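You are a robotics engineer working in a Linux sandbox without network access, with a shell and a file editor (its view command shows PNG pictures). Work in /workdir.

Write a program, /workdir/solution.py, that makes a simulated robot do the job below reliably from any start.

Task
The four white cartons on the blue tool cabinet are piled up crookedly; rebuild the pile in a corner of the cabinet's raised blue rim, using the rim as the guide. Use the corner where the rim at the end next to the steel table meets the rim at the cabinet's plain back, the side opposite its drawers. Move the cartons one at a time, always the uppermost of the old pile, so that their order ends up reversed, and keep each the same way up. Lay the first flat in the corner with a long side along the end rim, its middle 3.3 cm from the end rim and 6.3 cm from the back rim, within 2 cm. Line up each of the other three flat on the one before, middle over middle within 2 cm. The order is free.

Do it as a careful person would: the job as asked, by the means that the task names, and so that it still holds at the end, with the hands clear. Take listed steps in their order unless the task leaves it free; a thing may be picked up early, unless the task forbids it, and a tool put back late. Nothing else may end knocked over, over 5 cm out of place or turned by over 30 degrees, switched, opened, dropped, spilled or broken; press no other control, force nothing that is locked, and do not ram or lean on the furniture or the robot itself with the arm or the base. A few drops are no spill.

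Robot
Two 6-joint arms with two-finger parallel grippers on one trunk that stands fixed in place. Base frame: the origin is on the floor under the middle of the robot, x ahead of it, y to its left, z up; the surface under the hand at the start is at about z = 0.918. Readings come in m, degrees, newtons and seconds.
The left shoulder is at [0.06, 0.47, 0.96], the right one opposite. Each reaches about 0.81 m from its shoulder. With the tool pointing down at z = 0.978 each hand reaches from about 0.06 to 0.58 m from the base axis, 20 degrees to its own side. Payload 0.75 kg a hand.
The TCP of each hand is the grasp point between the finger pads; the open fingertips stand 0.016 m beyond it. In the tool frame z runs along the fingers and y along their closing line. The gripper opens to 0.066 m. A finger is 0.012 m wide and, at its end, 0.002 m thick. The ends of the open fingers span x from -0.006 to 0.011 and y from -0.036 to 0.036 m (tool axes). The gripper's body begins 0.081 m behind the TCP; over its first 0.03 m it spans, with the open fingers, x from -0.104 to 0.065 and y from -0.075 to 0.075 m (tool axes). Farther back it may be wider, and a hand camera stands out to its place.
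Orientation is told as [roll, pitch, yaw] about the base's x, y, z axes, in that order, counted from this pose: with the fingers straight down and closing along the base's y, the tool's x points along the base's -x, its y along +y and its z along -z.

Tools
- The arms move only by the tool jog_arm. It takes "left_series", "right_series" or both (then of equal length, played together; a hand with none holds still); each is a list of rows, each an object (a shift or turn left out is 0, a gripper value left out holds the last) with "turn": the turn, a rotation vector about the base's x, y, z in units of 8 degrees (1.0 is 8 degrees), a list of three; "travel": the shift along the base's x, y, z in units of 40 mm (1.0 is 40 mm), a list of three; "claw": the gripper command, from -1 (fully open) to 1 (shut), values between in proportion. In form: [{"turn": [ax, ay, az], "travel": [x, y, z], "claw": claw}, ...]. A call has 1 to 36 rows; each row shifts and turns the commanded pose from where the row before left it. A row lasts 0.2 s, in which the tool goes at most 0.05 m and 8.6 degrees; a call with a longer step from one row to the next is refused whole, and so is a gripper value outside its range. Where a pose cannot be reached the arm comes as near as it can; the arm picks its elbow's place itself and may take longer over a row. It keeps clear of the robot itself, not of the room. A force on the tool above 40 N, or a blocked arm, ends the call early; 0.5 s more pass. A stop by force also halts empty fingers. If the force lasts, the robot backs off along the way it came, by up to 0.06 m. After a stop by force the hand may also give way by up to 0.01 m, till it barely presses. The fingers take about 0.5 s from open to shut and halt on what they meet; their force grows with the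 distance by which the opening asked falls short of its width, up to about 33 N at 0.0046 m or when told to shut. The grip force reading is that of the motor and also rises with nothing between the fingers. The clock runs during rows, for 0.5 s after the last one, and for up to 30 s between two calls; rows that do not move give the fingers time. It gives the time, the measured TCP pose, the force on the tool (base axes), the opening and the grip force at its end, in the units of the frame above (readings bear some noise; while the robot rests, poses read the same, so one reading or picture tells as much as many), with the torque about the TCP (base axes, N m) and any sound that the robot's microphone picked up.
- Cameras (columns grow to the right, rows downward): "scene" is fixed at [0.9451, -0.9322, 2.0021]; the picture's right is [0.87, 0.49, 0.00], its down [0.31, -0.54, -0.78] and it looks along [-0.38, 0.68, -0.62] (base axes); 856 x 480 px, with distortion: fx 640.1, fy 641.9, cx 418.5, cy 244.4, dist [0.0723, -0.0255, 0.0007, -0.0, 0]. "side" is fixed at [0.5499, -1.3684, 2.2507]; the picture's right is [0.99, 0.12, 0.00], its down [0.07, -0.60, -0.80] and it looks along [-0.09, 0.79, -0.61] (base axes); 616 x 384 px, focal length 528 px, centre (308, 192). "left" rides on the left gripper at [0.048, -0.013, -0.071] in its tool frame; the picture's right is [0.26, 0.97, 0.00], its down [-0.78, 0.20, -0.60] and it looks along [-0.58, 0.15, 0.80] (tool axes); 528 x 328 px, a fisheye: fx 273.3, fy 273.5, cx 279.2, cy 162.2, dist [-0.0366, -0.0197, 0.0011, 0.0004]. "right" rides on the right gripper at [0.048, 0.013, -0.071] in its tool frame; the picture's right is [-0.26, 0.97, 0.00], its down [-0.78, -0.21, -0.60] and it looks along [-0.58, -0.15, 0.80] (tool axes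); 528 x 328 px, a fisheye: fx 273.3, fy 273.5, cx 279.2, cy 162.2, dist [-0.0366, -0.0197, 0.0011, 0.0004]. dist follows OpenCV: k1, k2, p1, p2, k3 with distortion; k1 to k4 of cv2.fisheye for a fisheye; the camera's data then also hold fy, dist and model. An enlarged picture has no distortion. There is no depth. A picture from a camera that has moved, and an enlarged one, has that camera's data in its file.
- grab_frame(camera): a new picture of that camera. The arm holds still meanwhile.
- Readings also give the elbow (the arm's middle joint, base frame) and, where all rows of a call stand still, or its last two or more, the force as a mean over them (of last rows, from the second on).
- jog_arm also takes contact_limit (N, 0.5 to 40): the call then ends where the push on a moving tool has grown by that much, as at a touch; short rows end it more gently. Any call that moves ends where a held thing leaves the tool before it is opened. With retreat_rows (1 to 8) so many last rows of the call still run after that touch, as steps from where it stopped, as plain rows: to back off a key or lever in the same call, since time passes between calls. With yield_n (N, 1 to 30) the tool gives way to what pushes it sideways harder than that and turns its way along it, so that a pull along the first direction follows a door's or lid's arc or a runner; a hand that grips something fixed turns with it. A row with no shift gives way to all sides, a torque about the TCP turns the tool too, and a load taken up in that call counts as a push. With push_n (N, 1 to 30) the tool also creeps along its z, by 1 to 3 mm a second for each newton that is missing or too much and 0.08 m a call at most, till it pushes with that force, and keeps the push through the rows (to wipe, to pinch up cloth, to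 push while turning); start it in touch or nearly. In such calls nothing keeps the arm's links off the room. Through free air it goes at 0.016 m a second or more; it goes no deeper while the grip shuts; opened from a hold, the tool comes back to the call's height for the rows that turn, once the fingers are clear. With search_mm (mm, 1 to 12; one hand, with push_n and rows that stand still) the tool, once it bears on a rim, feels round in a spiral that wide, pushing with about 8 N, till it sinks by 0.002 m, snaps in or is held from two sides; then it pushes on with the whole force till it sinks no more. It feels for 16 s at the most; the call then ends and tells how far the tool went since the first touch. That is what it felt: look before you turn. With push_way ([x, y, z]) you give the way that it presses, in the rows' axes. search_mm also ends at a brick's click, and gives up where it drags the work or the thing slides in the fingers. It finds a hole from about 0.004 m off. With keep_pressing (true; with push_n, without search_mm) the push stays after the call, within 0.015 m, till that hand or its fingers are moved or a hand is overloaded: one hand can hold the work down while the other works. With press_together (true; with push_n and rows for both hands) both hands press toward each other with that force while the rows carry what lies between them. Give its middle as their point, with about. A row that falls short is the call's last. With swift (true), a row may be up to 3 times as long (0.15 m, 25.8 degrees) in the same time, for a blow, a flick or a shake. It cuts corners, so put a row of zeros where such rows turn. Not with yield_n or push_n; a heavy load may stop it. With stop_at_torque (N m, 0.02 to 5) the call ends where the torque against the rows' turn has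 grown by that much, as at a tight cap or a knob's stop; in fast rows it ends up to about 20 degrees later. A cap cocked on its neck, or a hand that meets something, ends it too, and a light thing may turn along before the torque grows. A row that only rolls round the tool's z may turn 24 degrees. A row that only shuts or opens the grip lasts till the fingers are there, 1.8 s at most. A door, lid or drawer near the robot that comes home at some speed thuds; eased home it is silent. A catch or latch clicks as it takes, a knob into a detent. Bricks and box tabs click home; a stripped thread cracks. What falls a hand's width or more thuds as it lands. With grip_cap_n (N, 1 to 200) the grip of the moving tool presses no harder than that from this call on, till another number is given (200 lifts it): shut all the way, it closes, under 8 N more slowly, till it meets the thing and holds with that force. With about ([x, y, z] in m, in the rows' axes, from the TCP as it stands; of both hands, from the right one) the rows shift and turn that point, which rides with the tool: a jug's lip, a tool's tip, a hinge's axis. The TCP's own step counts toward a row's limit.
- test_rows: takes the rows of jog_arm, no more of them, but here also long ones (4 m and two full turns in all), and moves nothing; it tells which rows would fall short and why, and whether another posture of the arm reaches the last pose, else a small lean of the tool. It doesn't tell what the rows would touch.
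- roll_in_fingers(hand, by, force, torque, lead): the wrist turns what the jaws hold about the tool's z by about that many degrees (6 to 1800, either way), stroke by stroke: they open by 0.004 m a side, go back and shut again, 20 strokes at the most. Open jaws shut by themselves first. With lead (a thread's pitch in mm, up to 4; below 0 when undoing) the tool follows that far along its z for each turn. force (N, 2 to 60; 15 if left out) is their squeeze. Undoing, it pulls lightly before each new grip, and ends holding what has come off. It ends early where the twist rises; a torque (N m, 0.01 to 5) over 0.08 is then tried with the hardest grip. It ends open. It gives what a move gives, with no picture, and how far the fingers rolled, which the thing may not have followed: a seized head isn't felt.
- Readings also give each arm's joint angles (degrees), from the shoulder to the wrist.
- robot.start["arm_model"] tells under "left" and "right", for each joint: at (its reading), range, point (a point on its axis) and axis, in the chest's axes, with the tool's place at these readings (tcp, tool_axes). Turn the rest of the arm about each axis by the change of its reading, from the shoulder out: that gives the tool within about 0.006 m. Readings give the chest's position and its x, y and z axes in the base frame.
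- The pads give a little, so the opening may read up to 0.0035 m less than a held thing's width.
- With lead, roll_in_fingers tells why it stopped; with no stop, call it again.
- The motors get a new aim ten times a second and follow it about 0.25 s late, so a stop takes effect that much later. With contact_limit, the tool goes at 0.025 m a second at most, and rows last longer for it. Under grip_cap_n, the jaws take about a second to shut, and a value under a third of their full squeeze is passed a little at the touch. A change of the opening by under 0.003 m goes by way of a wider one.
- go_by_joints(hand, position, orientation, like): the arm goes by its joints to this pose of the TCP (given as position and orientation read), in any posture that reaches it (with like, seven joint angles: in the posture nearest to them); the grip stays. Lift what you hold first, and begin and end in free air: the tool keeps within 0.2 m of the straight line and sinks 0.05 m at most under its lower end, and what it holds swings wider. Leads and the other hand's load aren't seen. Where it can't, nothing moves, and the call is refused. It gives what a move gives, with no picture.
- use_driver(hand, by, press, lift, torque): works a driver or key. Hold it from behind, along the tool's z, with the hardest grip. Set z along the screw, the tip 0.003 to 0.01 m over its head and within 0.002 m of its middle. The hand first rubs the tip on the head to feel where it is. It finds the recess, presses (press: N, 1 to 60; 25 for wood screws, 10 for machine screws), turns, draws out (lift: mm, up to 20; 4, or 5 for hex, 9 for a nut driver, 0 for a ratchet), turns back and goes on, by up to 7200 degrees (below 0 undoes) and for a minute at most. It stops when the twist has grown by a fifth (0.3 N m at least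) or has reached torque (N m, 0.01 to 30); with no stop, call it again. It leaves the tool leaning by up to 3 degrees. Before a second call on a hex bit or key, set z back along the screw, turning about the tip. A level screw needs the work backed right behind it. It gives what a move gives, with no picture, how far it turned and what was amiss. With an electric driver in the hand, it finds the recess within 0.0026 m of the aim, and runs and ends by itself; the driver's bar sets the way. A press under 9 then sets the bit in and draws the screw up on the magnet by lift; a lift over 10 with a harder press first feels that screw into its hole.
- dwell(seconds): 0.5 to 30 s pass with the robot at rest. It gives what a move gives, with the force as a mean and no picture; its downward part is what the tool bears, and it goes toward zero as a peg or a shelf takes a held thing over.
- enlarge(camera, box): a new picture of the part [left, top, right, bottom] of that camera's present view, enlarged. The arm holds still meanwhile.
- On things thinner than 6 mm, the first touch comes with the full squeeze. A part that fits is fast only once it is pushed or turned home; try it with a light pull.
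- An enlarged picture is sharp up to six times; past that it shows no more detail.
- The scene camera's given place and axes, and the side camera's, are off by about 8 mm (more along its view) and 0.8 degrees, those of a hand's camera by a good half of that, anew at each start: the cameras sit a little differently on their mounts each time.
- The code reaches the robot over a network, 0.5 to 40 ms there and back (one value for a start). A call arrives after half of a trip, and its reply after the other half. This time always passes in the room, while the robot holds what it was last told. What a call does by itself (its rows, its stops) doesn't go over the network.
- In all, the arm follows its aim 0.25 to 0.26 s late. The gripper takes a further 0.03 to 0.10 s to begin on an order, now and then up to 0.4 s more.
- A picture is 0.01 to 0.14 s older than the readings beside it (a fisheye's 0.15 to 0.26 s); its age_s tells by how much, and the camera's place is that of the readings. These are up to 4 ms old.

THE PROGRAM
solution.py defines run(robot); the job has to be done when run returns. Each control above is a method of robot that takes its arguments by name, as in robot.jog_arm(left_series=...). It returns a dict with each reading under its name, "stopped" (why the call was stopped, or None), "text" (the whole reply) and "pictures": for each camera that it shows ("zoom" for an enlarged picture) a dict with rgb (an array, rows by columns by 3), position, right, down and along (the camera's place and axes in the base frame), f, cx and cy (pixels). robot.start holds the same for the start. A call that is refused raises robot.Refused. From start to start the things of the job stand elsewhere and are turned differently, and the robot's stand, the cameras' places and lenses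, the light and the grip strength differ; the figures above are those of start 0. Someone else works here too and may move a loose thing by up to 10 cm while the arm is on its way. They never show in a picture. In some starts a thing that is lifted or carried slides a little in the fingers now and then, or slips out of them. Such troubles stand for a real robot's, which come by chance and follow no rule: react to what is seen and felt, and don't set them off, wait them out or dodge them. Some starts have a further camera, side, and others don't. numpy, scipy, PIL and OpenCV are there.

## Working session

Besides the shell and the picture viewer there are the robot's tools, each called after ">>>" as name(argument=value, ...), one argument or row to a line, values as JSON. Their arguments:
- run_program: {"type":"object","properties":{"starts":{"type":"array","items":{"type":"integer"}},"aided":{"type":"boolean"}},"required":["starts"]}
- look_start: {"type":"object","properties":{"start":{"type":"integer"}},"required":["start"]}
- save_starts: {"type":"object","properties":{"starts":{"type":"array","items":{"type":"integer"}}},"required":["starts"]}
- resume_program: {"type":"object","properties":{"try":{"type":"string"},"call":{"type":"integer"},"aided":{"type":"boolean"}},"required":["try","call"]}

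Start 0 reads:
time_s: 0.0
left_position: [0.2618, 0.3262, 1.2123]
left_orientation: [0.2, 0.4, 0.0]
left_contact_force: [-0.3, -0.5, -0.9]
left_ft_torque: [-0.02, -0.01, -0.01]
left_finger_gap: 0.066
left_grip_force: 0.0
left_joint angles: [35.4, -13.5, 0.0, 74.3, 0.1, 119.7, 35.3]
left_elbow: [0.049, 0.4758, 1.2647]
right_position: [0.3004, -0.4701, 1.1587]
right_orientation: [0.0, 0.3, -0.1]
right_contact_force: [0.1, 1.2, -0.1]
right_ft_torque: [-0.01, 0.0, -0.02]
right_finger_gap: 0.0658
right_grip_force: 0.1
right_joint angles: [0.0, -19.3, 0.0, 90.7, 0.0, 108.9, 0.1]
right_elbow: [0.0185, -0.4694, 1.2621]
chest position: [-0.0002, 0.0002, 0.9599]
chest axes: [[1.0, 0.0, 0.0], [0.0, 1.0, 0.0], [0.0, 0.0, 1.0]]
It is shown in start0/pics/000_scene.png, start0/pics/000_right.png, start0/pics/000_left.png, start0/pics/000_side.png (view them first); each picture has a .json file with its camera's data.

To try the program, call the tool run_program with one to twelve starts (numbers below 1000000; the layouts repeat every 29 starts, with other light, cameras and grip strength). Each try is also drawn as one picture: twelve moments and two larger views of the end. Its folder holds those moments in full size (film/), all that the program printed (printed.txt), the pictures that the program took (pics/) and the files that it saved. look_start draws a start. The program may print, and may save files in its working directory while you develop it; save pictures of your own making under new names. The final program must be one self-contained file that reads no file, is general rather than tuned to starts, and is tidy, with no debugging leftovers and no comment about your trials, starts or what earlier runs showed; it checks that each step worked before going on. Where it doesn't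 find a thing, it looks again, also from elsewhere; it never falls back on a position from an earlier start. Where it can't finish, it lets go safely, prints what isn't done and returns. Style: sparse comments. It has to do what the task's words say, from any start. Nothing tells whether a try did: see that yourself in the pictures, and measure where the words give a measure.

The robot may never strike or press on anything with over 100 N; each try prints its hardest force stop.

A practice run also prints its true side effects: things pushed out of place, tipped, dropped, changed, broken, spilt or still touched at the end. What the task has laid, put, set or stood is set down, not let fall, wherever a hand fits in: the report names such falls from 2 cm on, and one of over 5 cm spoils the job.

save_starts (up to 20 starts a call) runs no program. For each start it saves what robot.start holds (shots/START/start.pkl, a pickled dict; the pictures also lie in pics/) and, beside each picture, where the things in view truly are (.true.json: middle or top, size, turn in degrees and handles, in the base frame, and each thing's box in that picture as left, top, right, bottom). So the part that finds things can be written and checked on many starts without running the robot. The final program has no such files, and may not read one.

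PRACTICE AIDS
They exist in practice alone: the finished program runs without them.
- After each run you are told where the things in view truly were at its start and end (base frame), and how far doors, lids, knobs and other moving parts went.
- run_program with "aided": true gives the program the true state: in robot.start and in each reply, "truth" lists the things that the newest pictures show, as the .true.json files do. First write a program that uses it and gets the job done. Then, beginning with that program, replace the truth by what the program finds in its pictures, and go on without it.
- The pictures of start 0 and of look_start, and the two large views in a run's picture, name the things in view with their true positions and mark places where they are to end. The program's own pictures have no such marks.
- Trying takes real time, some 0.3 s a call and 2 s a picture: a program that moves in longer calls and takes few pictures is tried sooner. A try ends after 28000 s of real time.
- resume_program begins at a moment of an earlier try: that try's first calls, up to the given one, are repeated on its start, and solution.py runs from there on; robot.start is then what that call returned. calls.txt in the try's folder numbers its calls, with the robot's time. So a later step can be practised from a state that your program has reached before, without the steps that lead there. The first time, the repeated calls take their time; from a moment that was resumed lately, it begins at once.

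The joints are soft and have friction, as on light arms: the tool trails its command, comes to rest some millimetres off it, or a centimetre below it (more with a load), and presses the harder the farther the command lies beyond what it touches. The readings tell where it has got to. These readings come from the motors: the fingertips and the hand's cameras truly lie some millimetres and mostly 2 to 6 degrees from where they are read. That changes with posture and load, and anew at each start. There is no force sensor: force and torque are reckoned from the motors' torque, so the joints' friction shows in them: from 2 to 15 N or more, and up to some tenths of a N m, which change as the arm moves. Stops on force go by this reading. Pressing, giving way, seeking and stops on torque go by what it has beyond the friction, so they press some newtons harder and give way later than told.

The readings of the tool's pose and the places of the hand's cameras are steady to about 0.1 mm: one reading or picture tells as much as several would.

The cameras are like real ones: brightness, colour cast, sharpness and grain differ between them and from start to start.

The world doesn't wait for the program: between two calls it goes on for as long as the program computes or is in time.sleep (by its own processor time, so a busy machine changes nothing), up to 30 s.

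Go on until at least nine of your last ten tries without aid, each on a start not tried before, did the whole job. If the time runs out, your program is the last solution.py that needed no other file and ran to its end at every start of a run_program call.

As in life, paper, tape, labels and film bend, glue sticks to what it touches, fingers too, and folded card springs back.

```bash
cd /workdir; ls -laR . | head -60; for f in start0/pics/*.json; do echo $f; cat $f; echo; done; nproc; free -g; python3 -c "import cv2, scipy, numpy; print(cv2.__version__, scipy.__version__, numpy.__version__)"; python3 --version
```

```text
.:
total 16
drwxr-xr-x  4 agent agent 4096 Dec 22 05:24 .
drwxr-xr-x 22 root  root  4096 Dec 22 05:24 ..
drwxr-xr-x  2 agent agent 4096 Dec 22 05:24 pics
drwxr-xr-x  3 agent agent 4096 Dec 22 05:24 start0

./pics:
total 8
drwxr-xr-x 2 agent agent 4096 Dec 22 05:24 .
drwxr-xr-x 4 agent agent 4096 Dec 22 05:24 ..

./start0:
total 12
drwxr-xr-x 3 agent agent 4096 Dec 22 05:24 .
drwxr-xr-x 4 agent agent 4096 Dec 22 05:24 ..
drwxr-xr-x 2 agent agent 4096 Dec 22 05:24 pics

./start0/pics:
total 1288
drwxr-xr-x 2 agent agent   4096 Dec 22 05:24 .
drwxr-xr-x 3 agent agent   4096 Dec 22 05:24 ..
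-rw-r--r-- 1 agent agent    274 Jan  1  1970 000_left.json
-rw-r--r-- 1 agent agent 218605 Jan  1  1970 000_left.png
-rw-r--r-- 1 agent agent    277 Jan  1  1970 000_right.json
-rw-r--r-- 1 agent agent 240117 Jan  1  1970 000_right.png
-rw-r--r-- 1 agent agent    272 Jan  1  1970 000_scene.json
-rw-r--r-- 1 agent agent 520692 Jan  1  1970 000_scene.png
-rw-r--r-- 1 agent agent    195 Jan  1  1970 000_side.json
-rw-r--r-- 1 agent agent 304512 Jan  1  1970 000_side.png
start0/pics/000_left.json
{"position": [0.2145, 0.3128, 1.2833], "right": [-0.2539, 0.9672, 0.0047], "down": [0.7799, 0.2019, 0.5925], "along": [0.5721, 0.154, -0.8056], "f": 273.3, "cx": 279.2, "cy": 162.2, "fy": 273.5, "dist": [-0.0366, -0.0197, 0.0011, 0.0004], "model": "fisheye", "age_s": 0.214}
start0/pics/000_right.json
{"position": [0.2523, -0.4568, 1.2302], "right": [0.2597, 0.9657, -0.0018], "down": [0.7773, -0.2078, 0.5939], "along": [0.5731, -0.1557, -0.8045], "f": 273.3, "cx": 279.2, "cy": 162.2, "fy": 273.5, "dist": [-0.0366, -0.0197, 0.0011, 0.0004], "model": "fisheye", "age_s": 0.21}
start0/pics/000_scene.json
{"position": [0.9451, -0.9322, 2.0021], "right": [0.8708, 0.4917, 0.0], "down": [0.3066, -0.543, -0.7817], "along": [-0.3844, 0.6807, -0.6236], "f": 640.1, "cx": 418.5, "cy": 244.4, "fy": 641.9, "dist": [0.0723, -0.0255, 0.0007, -0.0, 0], "model": "radial", "age_s": 0.08}
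start0/pics/000_side.json
{"position": [0.5499, -1.3684, 2.2507], "right": [0.9934, 0.115, 0.0], "down": [0.0697, -0.6016, -0.7957], "along": [-0.0915, 0.7905, -0.6056], "f": 527.5, "cx": 308.0, "cy": 192.0, "age_s": 0.1}
2
               total        used        free      shared  buff/cache   available
Mem:               3           0           3           0           0           3
Swap:              0           0           0
4.12.0 1.16.1 2.3.5
Python 3.13.15
```

View /workdir/start0/pics/000_scene.png

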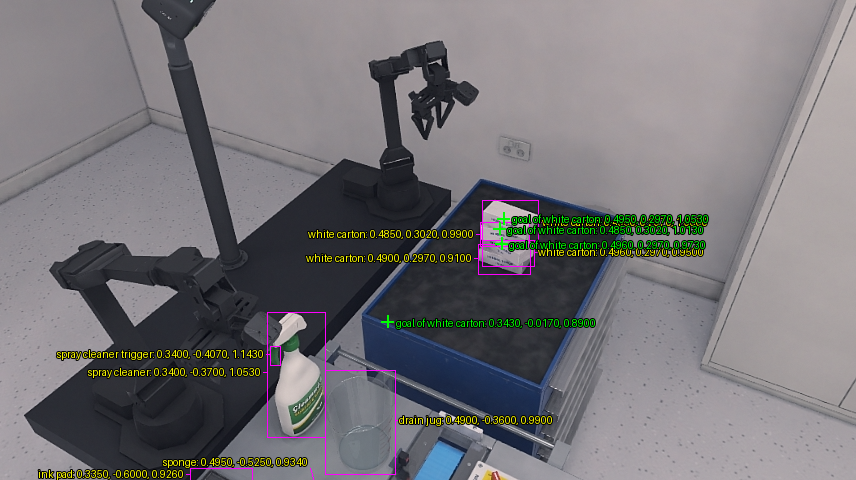

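View /workdir/start0/pics/000_right.png

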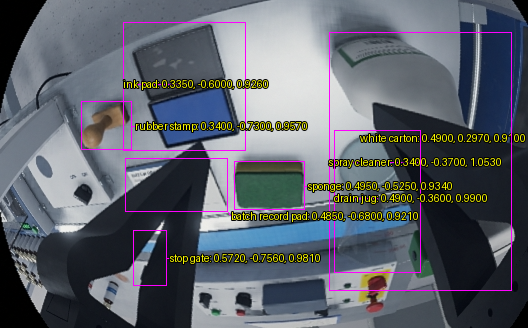

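View /workdir/start0/pics/000_left.png

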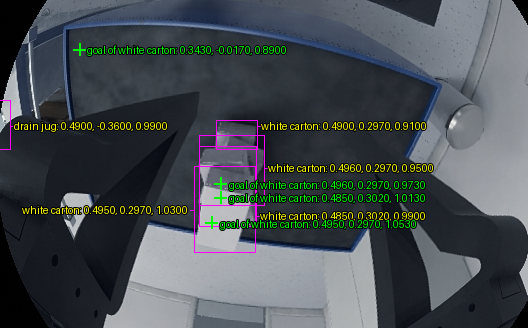

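View /workdir/start0/pics/000_side.png

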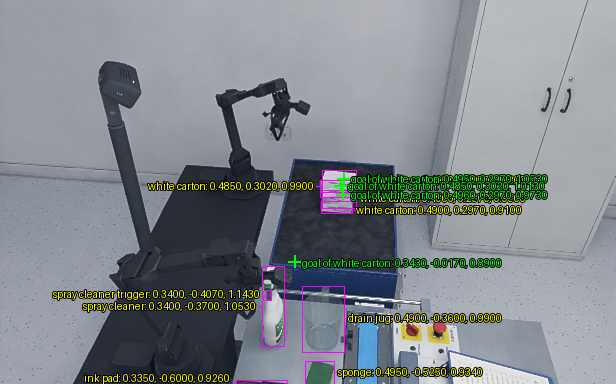

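>>> save_starts(
  starts=[0,1,2,3,4,5,6,7,8,9,10,11,12,13,14,15,16,17,18,19],
)

```text
shots/0: start.pkl, pics/000_scene.true.json, pics/000_right.true.json, pics/000_left.true.json, pics/000_side.true.json
shots/1: start.pkl, pics/000_scene.true.json, pics/000_right.true.json, pics/000_left.true.json, pics/000_side.true.json
shots/2: start.pkl, pics/000_scene.true.json, pics/000_right.true.json, pics/000_left.true.json, pics/000_side.true.json
shots/3: start.pkl, pics/000_scene.true.json, pics/000_right.true.json, pics/000_left.true.json, pics/000_side.true.json
shots/4: start.pkl, pics/000_scene.true.json, pics/000_right.true.json, pics/000_left.true.json, pics/000_side.true.json
shots/5: start.pkl, pics/000_scene.true.json, pics/000_right.true.json, pics/000_left.true.json, pics/000_side.true.json
shots/6: start.pkl, pics/000_scene.true.json, pics/000_right.true.json, pics/000_left.true.json, pics/000_side.true.json
shots/7: start.pkl, pics/000_scene.true.json, pics/000_right.true.json, pics/000_left.true.json, pics/000_side.true.json
shots/8: start.pkl, pics/000_scene.true.json, pics/000_right.true.json, pics/000_left.true.json, pics/000_side.true.json
shots/9: start.pkl, pics/000_scene.true.json, pics/000_right.true.json, pics/000_left.true.json, pics/000_side.true.json
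shots/10: start.pkl, pics/000_scene.true.json, pics/000_right.true.json, pics/000_left.true.json, pics/000_side.true.json
shots/11: start.pkl, pics/000_scene.true.json, pics/000_right.true.json, pics/000_left.true.json, pics/000_side.true.json
shots/12: start.pkl, pics/000_scene.true.json, pics/000_right.true.json, pics/000_left.true.json, pics/000_side.true.json
shots/13: start.pkl, pics/000_scene.true.json, pics/000_right.true.json, pics/000_left.true.json, pics/000_side.true.json
shots/14: start.pkl, pics/000_scene.true.json, pics/000_right.true.json, pics/000_left.true.json, pics/000_side.true.json
shots/15: start.pkl, pics/000_scene.true.json, pics/000_right.true.json, pics/000_left.true.json, pics/000_side.true.json
shots/16: start.pkl, pics/000_scene.true.json, pics/000_right.true.json, pics/000_left.true.json, pics/000_side.true.json
shots/17: start.pkl, pics/000_scene.true.json, pics/000_right.true.json, pics/000_left.true.json, pics/000_side.true.json
shots/18: start.pkl, pics/000_scene.true.json, pics/000_right.true.json, pics/000_left.true.json, pics/000_side.true.json
shots/19: start.pkl, pics/000_scene.true.json, pics/000_right.true.json, pics/000_left.true.json, pics/000_side.true.json
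```

```bash
cd /workdir; ls -R shots/0 shots/1; cat shots/0/pics/000_scene.true.json; echo; python3 -c "
import pickle
d=pickle.load(open('shots/0/start.pkl','rb'))
for k,v in d.items():
    if k=='pictures':
        for c,p in v.items(): print(c,{a:(b.shape if a=='rgb' else b) for a,b in p.items()})
    else: print(k,':',v)
"
```

```text
shots/0:
pics
start.pkl

shots/0/pics:
000_left.json
000_left.png
000_left.true.json
000_right.json
000_right.png
000_right.true.json
000_scene.json
000_scene.png
000_scene.true.json
000_side.json
000_side.png
000_side.true.json

shots/1:
pics
start.pkl

shots/1/pics:
000_left.json
000_left.png
000_left.true.json
000_right.json
000_right.png
000_right.true.json
000_scene.json
000_scene.png
000_scene.true.json
000_side.json
000_side.png
000_side.true.json
{"time_s": 0.0, "things": [{"name": "white carton", "centre": [0.495, 0.297, 1.03], "size": [0.06, 0.122, 0.04], "yaw": -95.0, "tilt": 0, "foot_top_z": [1.01, 1.05], "box": [482, 200, 538, 240]}, {"name": "tool cabinet top", "top": [0.5, 0.28, 0.89], "size": [0.656, 0.436], "yaw": 90.0}, {"name": "white carton", "centre": [0.485, 0.302, 0.99], "size": [0.06, 0.122, 0.04], "yaw": -74.0, "tilt": 0, "foot_top_z": [0.97, 1.01], "box": [480, 222, 529, 246]}, {"name": "white carton", "centre": [0.496, 0.297, 0.95], "size": [0.06, 0.122, 0.04], "yaw": -108.0, "tilt": 0, "foot_top_z": [0.93, 0.97], "box": [482, 240, 534, 266]}, {"name": "white carton", "centre": [0.49, 0.297, 0.91], "size": [0.06, 0.122, 0.04], "yaw": -90.0, "tilt": 0, "foot_top_z": [0.89, 0.93], "box": [478, 244, 530, 274]}, {"name": "spray cleaner trigger", "centre": [0.34, -0.407, 1.143], "handles": [[0.34, -0.414, 1.138]], "moves": "turns", "axis": [1.0, 0.0, 0.0], "pivot": [0.34, -0.403, 1.166], "now": -0.0, "shut_open":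 [0.0, 20.0], "box": [270, 346, 280, 365]}, {"name": "spray cleaner", "centre": [0.34, -0.37, 1.053], "size": [0.111, 0.058, 0.27], "yaw": 90.0, "tilt": 0, "foot_top_z": [0.918, 1.188], "box": [267, 312, 325, 437]}, {"name": "ink pad", "centre": [0.335, -0.6, 0.926], "size": [0.11, 0.144, 0.016], "yaw": 90.0, "tilt": 0, "foot_top_z": [0.918, 0.934], "box": [190, 468, 252, 492]}, {"name": "drain jug", "centre": [0.49, -0.36, 0.99], "size": [0.173, 0.12, 0.145], "yaw": 90.0, "tilt": 0, "foot_top_z": [0.918, 1.063], "handles": [[0.49, -0.28, 0.998]], "box": [325, 370, 395, 474]}, {"name": "sponge", "centre": [0.495, -0.525, 0.934], "corners": [[0.517, -0.574, 0.921], [0.532, -0.486, 0.921], [0.473, -0.476, 0.935], [0.458, -0.564, 0.947]], "top_z": 0.95, "box": [314, 481, 338, 490]}, {"name": "rubber stamp", "centre": [0.34, -0.73, 0.957], "size": [0.062, 0.032, 0.078], "yaw": 90.0, "tilt": 0, "foot_top_z": [0.918, 0.996], "handles": [[0.34, -0.73, 0.979]]}, {"name": "batch record pad", "centre": [0.485, -0.68, 0.921], "size": [0.148, 0.105, 0.007], "yaw": 90.0, "tilt": 0, "foot_top_z": [0.918, 0.925]}, {"name": "stop gate", "centre": [0.572, -0.756, 0.981], "handles": [[0.572, -0.748, 1.033]], "moves": "turns", "axis": [0.0, 0.0, -1.0], "pivot": [0.572, -0.788, 0.918], "now": 0.0, "shut_open": [0.0, 90.0]}]}
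stopped : None
text : time_s: 0.0
left_position: [0.2618, 0.3262, 1.2123]
left_orientation: [0.2, 0.4, 0.0]
left_contact_force: [-0.3, -0.5, -0.9]
left_ft_torque: [-0.02, -0.01, -0.01]
left_finger_gap: 0.066
left_grip_force: 0.0
left_joint angles: [35.4, -13.5, 0.0, 74.3, 0.1, 119.7, 35.3]
left_elbow: [0.049, 0.4758, 1.2647]
right_position: [0.3004, -0.4701, 1.1587]
right_orientation: [0.0, 0.3, -0.1]
right_contact_force: [0.1, 1.2, -0.1]
right_ft_torque: [-0.01, 0.0, -0.02]
right_finger_gap: 0.0658
right_grip_force: 0.1
right_joint angles: [0.0, -19.3, 0.0, 90.7, 0.0, 108.9, 0.1]
right_elbow: [0.0185, -0.4694, 1.2621]
chest position: [-0.0002, 0.0002, 0.9599]
chest axes: [[1.0, 0.0, 0.0], [0.0, 1.0, 0.0], [0.0, 0.0, 1.0]]
time_s : 0.0
left_position : [0.2618, 0.3262, 1.2123]
left_orientation : [0.2, 0.4, 0.0]
left_contact_force : [-0.3, -0.5, -0.9]
left_ft_torque : [-0.02, -0.01, -0.01]
left_finger_gap : 0.066
left_grip_force : 0.0
left_joint angles : [35.4, -13.5, 0.0, 74.3, 0.1, 119.7, 35.3]
left_elbow : [0.049, 0.4758, 1.2647]
right_position : [0.3004, -0.4701, 1.1587]
right_orientation : [0.0, 0.3, -0.1]
right_contact_force : [0.1, 1.2, -0.1]
right_ft_torque : [-0.01, 0.0, -0.02]
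right_finger_gap : 0.0658
right_grip_force : 0.1
right_joint angles : [0.0, -19.3, 0.0, 90.7, 0.0, 108.9, 0.1]
right_elbow : [0.0185, -0.4694, 1.2621]
chest position : [-0.0002, 0.0002, 0.9599]
chest axes : [[1.0, 0.0, 0.0], [0.0, 1.0, 0.0], [0.0, 0.0, 1.0]]
scene {'position': array([ 0.9451, -0.9322,  2.0021]), 'right': array([0.8708, 0.4917, 0.    ]), 'down': array([ 0.3066, -0.543 , -0.7817]), 'along': array([-0.3844,  0.6807, -0.6236]), 'f': 640.1, 'cx': 418.5, 'cy': 244.4, 'fy': 641.9, 'dist': array([ 0.0723, -0.0255,  0.0007, -0.    ,  0.    ]), 'model': 'radial', 'age_s': 0.08, 'rgb': (480, 856, 3)}
right {'position': array([ 0.2523, -0.4568,  1.2302]), 'right': array([ 0.2597,  0.9657, -0.0018]), 'down': array([ 0.7773, -0.2078,  0.5939]), 'along': array([ 0.5731, -0.1557, -0.8045]), 'f': 273.3, 'cx': 279.2, 'cy': 162.2, 'fy': 273.5, 'dist': array([-0.0366, -0.0197,  0.0011,  0.0004]), 'model': 'fisheye', 'age_s': 0.21, 'rgb': (328, 528, 3)}
left {'position': array([0.2145, 0.3128, 1.2833]), 'right': array([-0.2539,  0.9672,  0.0047]), 'down': array([0.7799, 0.2019, 0.5925]), 'along': array([ 0.5721,  0.154 , -0.8056]), 'f': 273.3, 'cx': 279.2, 'cy': 162.2, 'fy': 273.5, 'dist': array([-0.0366, -0.0197,  0.0011,  0.0004]), 'model': 'fisheye', 'age_s': 0.214, 'rgb': (328, 528, 3)}
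side {'position': array([ 0.5499, -1.3684,  2.2507]), 'right': array([0.9934, 0.115 , 0.    ]), 'down': array([ 0.0697, -0.6016, -0.7957]), 'along': array([-0.0915,  0.7905, -0.6056]), 'f': 527.5, 'cx': 308.0, 'cy': 192.0, 'age_s': 0.1, 'rgb': (384, 616, 3)}
arm_model : {'left': {'at': [35.38, -13.54, 0.01, 74.3, 0.13, 119.71, 35.35], 'range': [[-175.0, 175.0], [-104.0, 70.0], [0.0, 0.0], [2.0, 178.0], [-175.0, 175.0], [-105.0, 126.0], [-175.0, 175.0]], 'point': [[0.06, 0.47, -0.048], [0.06, 0.47, 0.0], [0.06, 0.47, 0.0], [0.0499, 0.4771, 0.3056], [0.1922, 0.3761, 0.4033], [0.2634, 0.3256, 0.4521], [0.2626, 0.3259, 0.3474]], 'axis': [[0.0, 0.0, -1.0], [0.579, 0.8153, 0.0], [0.0, 0.0, 0.0], [0.579, 0.8153, 0.0], [-0.7115, 0.5052, -0.4884], [0.5799, 0.8147, -0.0019], [0.0078, -0.0032, 1.0]], 'slides': [False, False, False, False, False, False, False], 'tcp': [0.2619, 0.3262, 0.2524], 'tool_axes': [[-1.0, 0.0008, 0.007], [0.0009, 1.0, 0.0032], [-0.007, 0.0032, -1.0]]}, 'right': {'at': [0.02, -19.29, 0.0, 90.72, -0.05, 108.9, 0.11], 'range': [[-175.0, 175.0], [-104.0, 70.0], [0.0, 0.0], [2.0, 178.0], [-175.0, 175.0], [-105.0, 126.0], [-175.0, 175.0]], 'point': [[0.06, -0.47, -0.0481], [0.06, -0.47, 0.0], [0.06, -0.47, 0.0], [0.0171, -0.47, 0.3028], [0.2067, -0.4699, 0.3665], [0.3015, -0.4699, 0.3984], [0.3009, -0.47, 0.2936]], 'axis': [[0.0, 0.0, 1.0], [-0.0004, 1.0, 0.0], [0.0, 0.0, 0.0], [-0.0004, 1.0, 0.0], [0.9479, 0.0004, 0.3185], [-0.0001, 1.0, -0.0008], [-0.0056, -0.0008, -1.0]], 'slides': [False, False, False, False, False, False, False], 'tcp': [0.3004, -0.4701, 0.1986], 'tool_axes': [[-1.0, 0.0026, 0.0048], [0.0026, 1.0, -0.0008], [-0.0049, -0.0008, -1.0]]}}
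```

>>> save_starts(
  starts=[20,21,22,23,24,25,26,27,28,29,30,31,32,33,34,35,36,37,38,39],
)

```text
shots/20: start.pkl, pics/000_scene.true.json, pics/000_right.true.json, pics/000_left.true.json, pics/000_side.true.json
shots/21: start.pkl, pics/000_scene.true.json, pics/000_right.true.json, pics/000_left.true.json
shots/22: start.pkl, pics/000_scene.true.json, pics/000_right.true.json, pics/000_left.true.json, pics/000_side.true.json
shots/23: start.pkl, pics/000_scene.true.json, pics/000_right.true.json, pics/000_left.true.json, pics/000_side.true.json
shots/24: start.pkl, pics/000_scene.true.json, pics/000_right.true.json, pics/000_left.true.json
shots/25: start.pkl, pics/000_scene.true.json, pics/000_right.true.json, pics/000_left.true.json, pics/000_side.true.json
shots/26: start.pkl, pics/000_scene.true.json, pics/000_right.true.json, pics/000_left.true.json, pics/000_side.true.json
shots/27: start.pkl, pics/000_scene.true.json, pics/000_right.true.json, pics/000_left.true.json, pics/000_side.true.json
shots/28: start.pkl, pics/000_scene.true.json, pics/000_right.true.json, pics/000_left.true.json, pics/000_side.true.json
shots/29: start.pkl, pics/000_scene.true.json, pics/000_right.true.json, pics/000_left.true.json
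shots/30: start.pkl, pics/000_scene.true.json, pics/000_right.true.json, pics/000_left.true.json, pics/000_side.true.json
shots/31: start.pkl, pics/000_scene.true.json, pics/000_right.true.json, pics/000_left.true.json, pics/000_side.true.json
shots/32: start.pkl, pics/000_scene.true.json, pics/000_right.true.json, pics/000_left.true.json, pics/000_side.true.json
shots/33: start.pkl, pics/000_scene.true.json, pics/000_right.true.json, pics/000_left.true.json, pics/000_side.true.json
shots/34: start.pkl, pics/000_scene.true.json, pics/000_right.true.json, pics/000_left.true.json, pics/000_side.true.json
shots/35: start.pkl, pics/000_scene.true.json, pics/000_right.true.json, pics/000_left.true.json, pics/000_side.true.json
shots/36: start.pkl, pics/000_scene.true.json, pics/000_right.true.json, pics/000_left.true.json, pics/000_side.true.json
shots/37: start.pkl, pics/000_scene.true.json, pics/000_right.true.json, pics/000_left.true.json, pics/000_side.true.json
shots/38: start.pkl, pics/000_scene.true.json, pics/000_right.true.json, pics/000_left.true.json, pics/000_side.true.json
shots/39: start.pkl, pics/000_scene.true.json, pics/000_right.true.json, pics/000_left.true.json, pics/000_side.true.json
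```

```bash
cd /workdir; cat > /tmp/s.py <<'E'
import pickle, json, numpy as np
for s in range(40):
    d=pickle.load(open(f'shots/{s}/start.pkl','rb'))
    t=json.load(open(f'shots/{s}/pics/000_scene.true.json'))['things']
    cab=[x for x in t if 'cabinet' in x['name']]
    c=sorted([x for x in t if 'carton' in x['name']],key=lambda x:x['centre'][2])
    print(s,'cab',[(x['top'],x['size'],x['yaw']) for x in cab],'L',d['left_position'],d['left_orientation'],'R',d['right_position'],'cam',d['pictures']['scene']['position'], 'side' in d['pictures'], d['chest position'])
    print('    ',[(x['centre'],x['yaw']) for x in c], set(tuple(x['size']) for x in c))
E
python3 /tmp/s.py
```

```text
0 cab [([0.5, 0.28, 0.89], [0.656, 0.436], 90.0)] L [0.2618, 0.3262, 1.2123] [0.2, 0.4, 0.0] R [0.3004, -0.4701, 1.1587] cam [ 0.9451 -0.9322  2.0021] True [-0.0002, 0.0002, 0.9599]
     [([0.49, 0.297, 0.91], -90.0), ([0.496, 0.297, 0.95], -108.0), ([0.485, 0.302, 0.99], -74.0), ([0.495, 0.297, 1.03], -95.0)] {(0.06, 0.122, 0.04)}
1 cab [([0.55, 0.23, 0.89], [0.656, 0.436], 90.0)] L [0.2714, 0.2282, 1.1809] [0.3, 0.3, 0.0] R [0.3007, -0.4703, 1.1582] cam [ 0.7169 -0.9303  1.4785] True [-0.0, 0.0, 0.96]
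     [([0.54, 0.161, 0.91], -90.0), ([0.546, 0.161, 0.95], -108.0), ([0.535, 0.166, 0.99], -74.0), ([0.545, 0.161, 1.03], -95.0)] {(0.06, 0.122, 0.04)}
2 cab [([0.6, 0.23, 0.89], [0.656, 0.436], 90.0)] L [0.3051, 0.1807, 1.1799] [0.5, 0.5, 0.0] R [0.3007, -0.4696, 1.1586] cam [ 1.0163 -0.8141  1.517 ] True [0.0002, 0.0001, 0.9599]
     [([0.493, 0.09, 0.91], -90.0), ([0.499, 0.09, 0.95], -108.0), ([0.488, 0.095, 0.99], -74.0), ([0.498, 0.09, 1.03], -95.0)] {(0.06, 0.122, 0.04)}
3 cab [([0.5, 0.18, 0.89], [0.656, 0.436], 90.0)] L [0.3006, 0.4697, 1.1755] [0.0, 0.4, 0.1] R [0.2776, -0.2202, 1.1802] cam [ 0.5105 -0.7632  1.4207] True [-0.0001, -0.0, 0.96]
     [([0.49, -0.117, 0.91], -90.0), ([0.496, -0.117, 0.95], -108.0), ([0.485, -0.112, 0.99], -74.0), ([0.495, -0.117, 1.03], -95.0)] {(0.06, 0.122, 0.04)}
4 cab [([0.6, 0.13, 0.89], [0.656, 0.436], 90.0)] L [0.2791, 0.2189, 1.1807] [0.4, 0.3, 0.0] R [0.3004, -0.4696, 1.1584] cam [ 1.3002 -1.0513  1.5631] True [-0.0, 0.0001, 0.9601]
     [([0.59, 0.182, 0.91], -90.0), ([0.596, 0.182, 0.95], -108.0), ([0.585, 0.187, 0.99], -74.0), ([0.595, 0.182, 1.03], -95.0)] {(0.06, 0.122, 0.04)}
5 cab [([0.5, 0.23, 0.89], [0.656, 0.436], 90.0)] L [0.3009, 0.47, 1.1785] [0.1, 0.3, 0.1] R [0.2987, -0.1901, 1.1801] cam [ 0.7339 -0.6692  1.4528] True [0.0, 0.0001, 0.96]
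     [([0.49, -0.044, 0.91], -90.0), ([0.496, -0.044, 0.95], -108.0), ([0.485, -0.039, 0.99], -74.0), ([0.495, -0.044, 1.03], -95.0)] {(0.06, 0.122, 0.04)}
6 cab [([0.55, 0.23, 0.89], [0.656, 0.436], 90.0)] L [0.2561, 0.1378, 1.1796] [0.5, 0.4, 0.0] R [0.3007, -0.47, 1.1581] cam [ 0.7745 -0.8125  1.6824] True [-0.0, -0.0001, 0.9599]
     [([0.39, 0.09, 0.91], -90.0), ([0.396, 0.09, 0.95], -108.0), ([0.385, 0.095, 0.99], -74.0), ([0.395, 0.09, 1.03], -95.0)] {(0.06, 0.122, 0.04)}
7 cab [([0.5, 0.33, 0.89], [0.656, 0.436], 90.0)] L [0.3069, 0.2847, 1.1807] [0.3, 0.3, 0.0] R [0.3008, -0.4706, 1.1587] cam [ 0.9276 -0.8661  1.3464] True [0.0001, -0.0001, 0.96]
     [([0.594, 0.19, 0.91], -90.0), ([0.6, 0.19, 0.95], -108.0), ([0.589, 0.195, 0.99], -74.0), ([0.599, 0.19, 1.03], -95.0)] {(0.06, 0.122, 0.04)}
8 cab [([0.5, 0.18, 0.89], [0.656, 0.436], 90.0)] L [0.257, 0.1344, 1.1802] [0.5, 0.3, 0.0] R [0.3006, -0.4709, 1.1579] cam [ 0.5676 -0.9558  1.4857] True [-0.0, 0.0, 0.9601]
     [([0.389, 0.04, 0.91], -90.0), ([0.395, 0.04, 0.95], -108.0), ([0.384, 0.045, 0.99], -74.0), ([0.394, 0.04, 1.03], -95.0)] {(0.06, 0.122, 0.04)}
9 cab [([0.55, 0.23, 0.89], [0.656, 0.436], 90.0)] L [0.2676, 0.1128, 1.1795] [0.6, 0.3, -0.1] R [0.3009, -0.4699, 1.158] cam [ 0.8716 -1.0114  1.9745] True [-0.0, 0.0, 0.9601]
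     [([0.54, 0.059, 0.91], -90.0), ([0.546, 0.059, 0.95], -108.0), ([0.535, 0.064, 0.99], -74.0), ([0.545, 0.059, 1.03], -95.0)] {(0.06, 0.122, 0.04)}
10 cab [([0.5, 0.18, 0.89], [0.656, 0.436], 90.0)] L [0.3001, 0.4705, 1.1771] [0.1, 0.3, -0.1] R [0.3067, -0.1787, 1.1797] cam [ 1.0126 -1.2045  1.9117] True [-0.0001, 0.0001, 0.96]
     [([0.49, -0.001, 0.91], -90.0), ([0.496, -0.001, 0.95], -108.0), ([0.485, 0.004, 0.99], -74.0), ([0.495, -0.001, 1.03], -95.0)] {(0.06, 0.122, 0.04)}
11 cab [([0.5, 0.28, 0.89], [0.656, 0.436], 90.0)] L [0.2615, 0.1262, 1.1798] [0.6, 0.3, -0.1] R [0.3005, -0.47, 1.158] cam [ 0.5935 -0.8052  1.7398] True [-0.0, -0.0001, 0.9599]
     [([0.49, 0.061, 0.91], -90.0), ([0.496, 0.061, 0.95], -108.0), ([0.485, 0.066, 0.99], -74.0), ([0.495, 0.061, 1.03], -95.0)] {(0.06, 0.122, 0.04)}
12 cab [([0.5, 0.33, 0.89], [0.656, 0.436], 90.0)] L [0.2657, 0.2339, 1.1809] [0.3, 0.4, -0.1] R [0.3002, -0.4704, 1.1587] cam [ 1.4458 -0.8069  1.6238] True [-0.0, -0.0002, 0.9601]
     [([0.601, 0.19, 0.91], -90.0), ([0.607, 0.19, 0.95], -108.0), ([0.596, 0.195, 0.99], -74.0), ([0.606, 0.19, 1.03], -95.0)] {(0.06, 0.122, 0.04)}
13 cab [([0.5, 0.23, 0.89], [0.656, 0.436], 90.0)] L [0.2831, 0.2137, 1.1806] [0.4, 0.2, 0.0] R [0.3006, -0.4701, 1.1582] cam [ 0.7592 -0.8289  1.6306] True [-0.0001, -0.0, 0.9599]
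     [([0.49, 0.123, 0.91], -90.0), ([0.496, 0.123, 0.95], -108.0), ([0.485, 0.128, 0.99], -74.0), ([0.495, 0.123, 1.03], -95.0)] {(0.06, 0.122, 0.04)}
14 cab [([0.5, 0.28, 0.89], [0.656, 0.436], 90.0)] L [0.3214, 0.4666, 1.1808] [0.0, 0.5, 0.0] R [0.3004, -0.47, 1.1581] cam [ 1.3296 -0.4629  1.3915] True [-0.0001, -0.0001, 0.96]
     [([0.49, 0.325, 0.91], -90.0), ([0.496, 0.325, 0.95], -108.0), ([0.485, 0.33, 0.99], -74.0), ([0.495, 0.325, 1.03], -95.0)] {(0.06, 0.122, 0.04)}
15 cab [([0.5, 0.43, 0.89], [0.656, 0.436], 90.0)] L [0.2884, 0.3029, 1.1809] [0.2, 0.4, -0.1] R [0.3004, -0.4699, 1.1585] cam [ 1.261  -0.5756  1.4403] True [0.0002, -0.0001, 0.9602]
     [([0.564, 0.29, 0.91], -90.0), ([0.57, 0.29, 0.95], -108.0), ([0.559, 0.295, 0.99], -74.0), ([0.569, 0.29, 1.03], -95.0)] {(0.06, 0.122, 0.04)}
16 cab [([0.55, 0.23, 0.89], [0.656, 0.436], 90.0)] L [0.2619, 0.1252, 1.1802] [0.5, 0.3, -0.1] R [0.3005, -0.4699, 1.1582] cam [ 0.7747 -0.9639  1.3287] True [0.0, -0.0, 0.96]
     [([0.54, 0.046, 0.91], -90.0), ([0.546, 0.046, 0.95], -108.0), ([0.535, 0.051, 0.99], -74.0), ([0.545, 0.046, 1.03], -95.0)] {(0.06, 0.122, 0.04)}
17 cab [([0.5, 0.33, 0.89], [0.656, 0.436], 90.0)] L [0.2852, 0.2106, 1.18] [0.5, 0.4, 0.0] R [0.3004, -0.4697, 1.1583] cam [ 0.4757 -0.9565  1.4911] True [-0.0001, 0.0002, 0.96]
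     [([0.49, 0.087, 0.91], -90.0), ([0.496, 0.087, 0.95], -108.0), ([0.485, 0.092, 0.99], -74.0), ([0.495, 0.087, 1.03], -95.0)] {(0.06, 0.122, 0.04)}
18 cab [([0.5, 0.13, 0.89], [0.656, 0.436], 90.0)] L [0.2681, 0.1121, 1.1792] [0.5, 0.3, 0.0] R [0.2544, -0.1388, 1.1798] cam [ 0.5655 -1.2879  2.016 ] True [0.0001, -0.0, 0.9599]
     [([0.523, -0.01, 0.91], -90.0), ([0.529, -0.01, 0.95], -108.0), ([0.518, -0.005, 0.99], -74.0), ([0.528, -0.01, 1.03], -95.0)] {(0.06, 0.122, 0.04)}
19 cab [([0.5, 0.18, 0.89], [0.656, 0.436], 90.0)] L [0.2723, 0.102, 1.1791] [0.5, 0.2, 0.0] R [0.2673, -0.1131, 1.1798] cam [ 0.4854 -0.7412  1.2862] True [-0.0001, -0.0001, 0.9599]
     [([0.406, 0.04, 0.91], -90.0), ([0.412, 0.04, 0.95], -108.0), ([0.401, 0.045, 0.99], -74.0), ([0.411, 0.04, 1.03], -95.0)] {(0.06, 0.122, 0.04)}
20 cab [([0.5, 0.23, 0.89], [0.656, 0.436], 90.0)] L [0.2684, 0.1119, 1.1795] [0.6, 0.3, 0.0] R [0.2928, -0.2001, 1.1803] cam [ 1.2321 -1.4932  2.316 ] True [-0.0, 0.0001, 0.96]
     [([0.49, -0.047, 0.91], -90.0), ([0.496, -0.047, 0.95], -108.0), ([0.485, -0.042, 0.99], -74.0), ([0.495, -0.047, 1.03], -95.0)] {(0.06, 0.122, 0.04)}
21 cab [([0.5, 0.28, 0.89], [0.656, 0.436], 90.0)] L [0.2949, 0.1974, 1.1797] [0.6, 0.4, 0.0] R [0.3005, -0.4701, 1.1586] cam [-0.1257  0.0171  1.4931] False [-0.0, -0.0001, 0.9601]
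     [([0.538, 0.14, 0.91], -90.0), ([0.544, 0.14, 0.95], -108.0), ([0.533, 0.145, 0.99], -74.0), ([0.543, 0.14, 1.03], -95.0)] {(0.06, 0.122, 0.04)}
22 cab [([0.5, 0.28, 0.89], [0.656, 0.436], 90.0)] L [0.2767, 0.2208, 1.18] [0.4, 0.5, -0.1] R [0.3003, -0.4697, 1.1588] cam [ 0.6359 -1.4591  2.1201] True [-0.0001, -0.0, 0.9599]
     [([0.49, 0.097, 0.91], -90.0), ([0.496, 0.097, 0.95], -108.0), ([0.485, 0.102, 0.99], -74.0), ([0.495, 0.097, 1.03], -95.0)] {(0.06, 0.122, 0.04)}
23 cab [] L [0.2151, 0.6906, 1.1738] [-1.2, 0.8, 0.0] R [0.3006, -0.4698, 1.1588] cam [ 1.1788 -0.6213  1.4163] True [-0.0001, -0.0, 0.9601]
     [([0.594, 0.14, 0.91], -90.0), ([0.6, 0.14, 0.95], -108.0), ([0.589, 0.145, 0.99], -74.0), ([0.599, 0.14, 1.03], -95.0)] {(0.06, 0.122, 0.04)}
24 cab [([0.5, 0.23, 0.89], [0.656, 0.436], 90.0)] L [0.291, 0.2027, 1.1804] [0.4, 0.3, 0.0] R [0.3008, -0.4703, 1.1582] cam [-0.1208  0.0122  1.499 ] False [-0.0001, -0.0, 0.9599]
     [([0.49, 0.176, 0.91], -90.0), ([0.496, 0.176, 0.95], -108.0), ([0.485, 0.181, 0.99], -74.0), ([0.495, 0.176, 1.03], -95.0)] {(0.06, 0.122, 0.04)}
25 cab [([0.5, 0.18, 0.89], [0.656, 0.436], 90.0)] L [0.3047, 0.182, 1.1803] [0.5, 0.3, 0.0] R [0.3008, -0.4706, 1.1583] cam [ 1.1883 -0.6209  1.4332] True [0.0, -0.0002, 0.96]
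     [([0.49, 0.123, 0.91], -90.0), ([0.496, 0.123, 0.95], -108.0), ([0.485, 0.128, 0.99], -74.0), ([0.495, 0.123, 1.03], -95.0)] {(0.06, 0.122, 0.04)}
26 cab [([0.5, 0.13, 0.89], [0.656, 0.436], 90.0)] L [0.2723, 0.1013, 1.1787] [0.4, 0.2, -0.1] R [0.2697, -0.1078, 1.1799] cam [ 0.4984 -0.7915  1.2796] True [0.0, 0.0001, 0.96]
     [([0.608, -0.01, 0.91], -90.0), ([0.614, -0.01, 0.95], -108.0), ([0.603, -0.005, 0.99], -74.0), ([0.613, -0.01, 1.03], -95.0)] {(0.06, 0.122, 0.04)}
27 cab [([0.55, 0.18, 0.89], [0.656, 0.436], 90.0)] L [0.2663, 0.1167, 1.179] [0.7, 0.3, 0.0] R [0.268, -0.111, 1.1795] cam [ 0.7865 -1.2655  1.922 ] True [0.0, -0.0001, 0.96]
     [([0.54, 0.0, 0.91], -90.0), ([0.546, 0.0, 0.95], -108.0), ([0.535, 0.005, 0.99], -74.0), ([0.545, 0.0, 1.03], -95.0)] {(0.06, 0.122, 0.04)}
28 cab [([0.5, 0.18, 0.89], [0.656, 0.436], 90.0)] L [0.3017, 0.1866, 1.1801] [0.3, 0.4, -0.2] R [0.271, -0.1038, 1.1789] cam [ 0.7477 -0.6328  1.4505] True [-0.0, 0.0001, 0.96]
     [([0.49, 0.079, 0.91], -90.0), ([0.496, 0.079, 0.95], -108.0), ([0.485, 0.084, 0.99], -74.0), ([0.495, 0.079, 1.03], -95.0)] {(0.06, 0.122, 0.04)}
29 cab [([0.5, 0.28, 0.89], [0.656, 0.436], 90.0)] L [0.2924, 0.3745, 1.1811] [0.1, 0.4, -0.1] R [0.3004, -0.47, 1.1587] cam [ 0.4381 -1.      1.3259] False [0.0002, -0.0001, 0.9601]
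     [([0.49, 0.297, 0.91], -90.0), ([0.496, 0.297, 0.95], -108.0), ([0.485, 0.302, 0.99], -74.0), ([0.495, 0.297, 1.03], -95.0)] {(0.06, 0.122, 0.04)}
30 cab [([0.55, 0.23, 0.89], [0.656, 0.436], 90.0)] L [0.2838, 0.2124, 1.1811] [0.3, 0.3, -0.1] R [0.3003, -0.4704, 1.1582] cam [ 0.9336 -1.1109  1.7925] True [0.0001, 0.0, 0.96]
     [([0.54, 0.161, 0.91], -90.0), ([0.546, 0.161, 0.95], -108.0), ([0.535, 0.166, 0.99], -74.0), ([0.545, 0.161, 1.03], -95.0)] {(0.06, 0.122, 0.04)}
31 cab [([0.6, 0.23, 0.89], [0.656, 0.436], 90.0)] L [0.2867, 0.209, 1.1804] [0.3, 0.3, -0.1] R [0.3011, -0.4697, 1.1582] cam [ 0.7289 -0.8694  1.6361] True [-0.0, -0.0001, 0.96]
     [([0.493, 0.09, 0.91], -90.0), ([0.499, 0.09, 0.95], -108.0), ([0.488, 0.095, 0.99], -74.0), ([0.498, 0.09, 1.03], -95.0)] {(0.06, 0.122, 0.04)}
32 cab [([0.5, 0.18, 0.89], [0.656, 0.436], 90.0)] L [0.3003, 0.4696, 1.1749] [0.0, 0.4, 0.0] R [0.2981, -0.192, 1.1795] cam [ 0.7534 -1.0036  1.5914] True [0.0001, -0.0, 0.9601]
     [([0.49, -0.117, 0.91], -90.0), ([0.496, -0.117, 0.95], -108.0), ([0.485, -0.112, 0.99], -74.0), ([0.495, -0.117, 1.03], -95.0)] {(0.06, 0.122, 0.04)}
33 cab [([0.6, 0.13, 0.89], [0.656, 0.436], 90.0)] L [0.2884, 0.2063, 1.1806] [0.4, 0.3, 0.0] R [0.3004, -0.4699, 1.1583] cam [ 1.1854 -0.7192  1.441 ] True [0.0, 0.0001, 0.96]
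     [([0.59, 0.182, 0.91], -90.0), ([0.596, 0.182, 0.95], -108.0), ([0.585, 0.187, 0.99], -74.0), ([0.595, 0.182, 1.03], -95.0)] {(0.06, 0.122, 0.04)}
34 cab [([0.5, 0.23, 0.89], [0.656, 0.436], 90.0)] L [0.3008, 0.4698, 1.1782] [0.1, 0.4, 0.1] R [0.2546, -0.1383, 1.1802] cam [ 0.8842 -0.5981  1.3086] True [0.0001, 0.0001, 0.9602]
     [([0.49, -0.044, 0.91], -90.0), ([0.496, -0.044, 0.95], -108.0), ([0.485, -0.039, 0.99], -74.0), ([0.495, -0.044, 1.03], -95.0)] {(0.06, 0.122, 0.04)}
35 cab [([0.55, 0.23, 0.89], [0.656, 0.436], 90.0)] L [0.2563, 0.1367, 1.1796] [0.5, 0.3, 0.0] R [0.3006, -0.4701, 1.1581] cam [ 0.7354 -0.8408  1.6594] True [-0.0002, 0.0001, 0.9599]
     [([0.39, 0.09, 0.91], -90.0), ([0.396, 0.09, 0.95], -108.0), ([0.385, 0.095, 0.99], -74.0), ([0.395, 0.09, 1.03], -95.0)] {(0.06, 0.122, 0.04)}
36 cab [([0.5, 0.33, 0.89], [0.656, 0.436], 90.0)] L [0.2996, 0.2928, 1.1809] [0.4, 0.3, 0.0] R [0.3005, -0.4704, 1.1587] cam [ 1.0192 -0.817   1.3221] True [0.0001, 0.0001, 0.9601]
     [([0.594, 0.19, 0.91], -90.0), ([0.6, 0.19, 0.95], -108.0), ([0.589, 0.195, 0.99], -74.0), ([0.599, 0.19, 1.03], -95.0)] {(0.06, 0.122, 0.04)}
37 cab [([0.5, 0.18, 0.89], [0.656, 0.436], 90.0)] L [0.267, 0.1137, 1.1799] [0.5, 0.3, 0.0] R [0.3004, -0.4709, 1.158] cam [ 0.8606 -0.8374  1.531 ] True [-0.0001, -0.0001, 0.9601]
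     [([0.389, 0.04, 0.91], -90.0), ([0.395, 0.04, 0.95], -108.0), ([0.384, 0.045, 0.99], -74.0), ([0.394, 0.04, 1.03], -95.0)] {(0.06, 0.122, 0.04)}
38 cab [] L [0.242, 0.6702, 1.1713] [-1.1, 1.1, 0.1] R [0.2722, -0.1011, 1.1787] cam [ 0.895  -1.5408  2.2213] True [-0.0, -0.0, 0.9601]
     [([0.54, 0.059, 0.91], -90.0), ([0.546, 0.059, 0.95], -108.0), ([0.535, 0.064, 0.99], -74.0), ([0.545, 0.059, 1.03], -95.0)] {(0.06, 0.122, 0.04)}
39 cab [([0.5, 0.18, 0.89], [0.656, 0.436], 90.0)] L [0.2623, 0.1234, 1.18] [0.5, 0.4, -0.1] R [0.2525, -0.143, 1.1798] cam [ 0.6584 -1.002   1.5636] True [-0.0, -0.0002, 0.9602]
     [([0.49, -0.001, 0.91], -90.0), ([0.496, -0.001, 0.95], -108.0), ([0.485, 0.004, 0.99], -74.0), ([0.495, -0.001, 1.03], -95.0)] {(0.06, 0.122, 0.04)}
```

```bash
cd /workdir; mkdir -p view; cat > /tmp/m.py <<'E'
import pickle, numpy as np, cv2,sys
def mont(cam,starts,cols,name,scale=1):
    ims=[]
    for s in starts:
        d=pickle.load(open(f'shots/{s}/start.pkl','rb'))
        im=d['pictures'][cam]['rgb'][:,:,::-1].copy()
        im=cv2.resize(im,None,fx=scale,fy=scale,interpolation=cv2.INTER_AREA)
        cv2.putText(im,str(s),(5,20),0,0.7,(0,255,255),2)
        ims.append(im)
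    rows=[np.hstack(ims[i:i+cols]) for i in range(0,len(ims),cols)]
    cv2.imwrite(name,np.vstack(rows))
mont('scene',range(12),3,'view/scene_m.png',0.75)
mont('left',range(12),3,'view/left_m.png')
E
python3 /tmp/m.py
```

```text
(no output)
```

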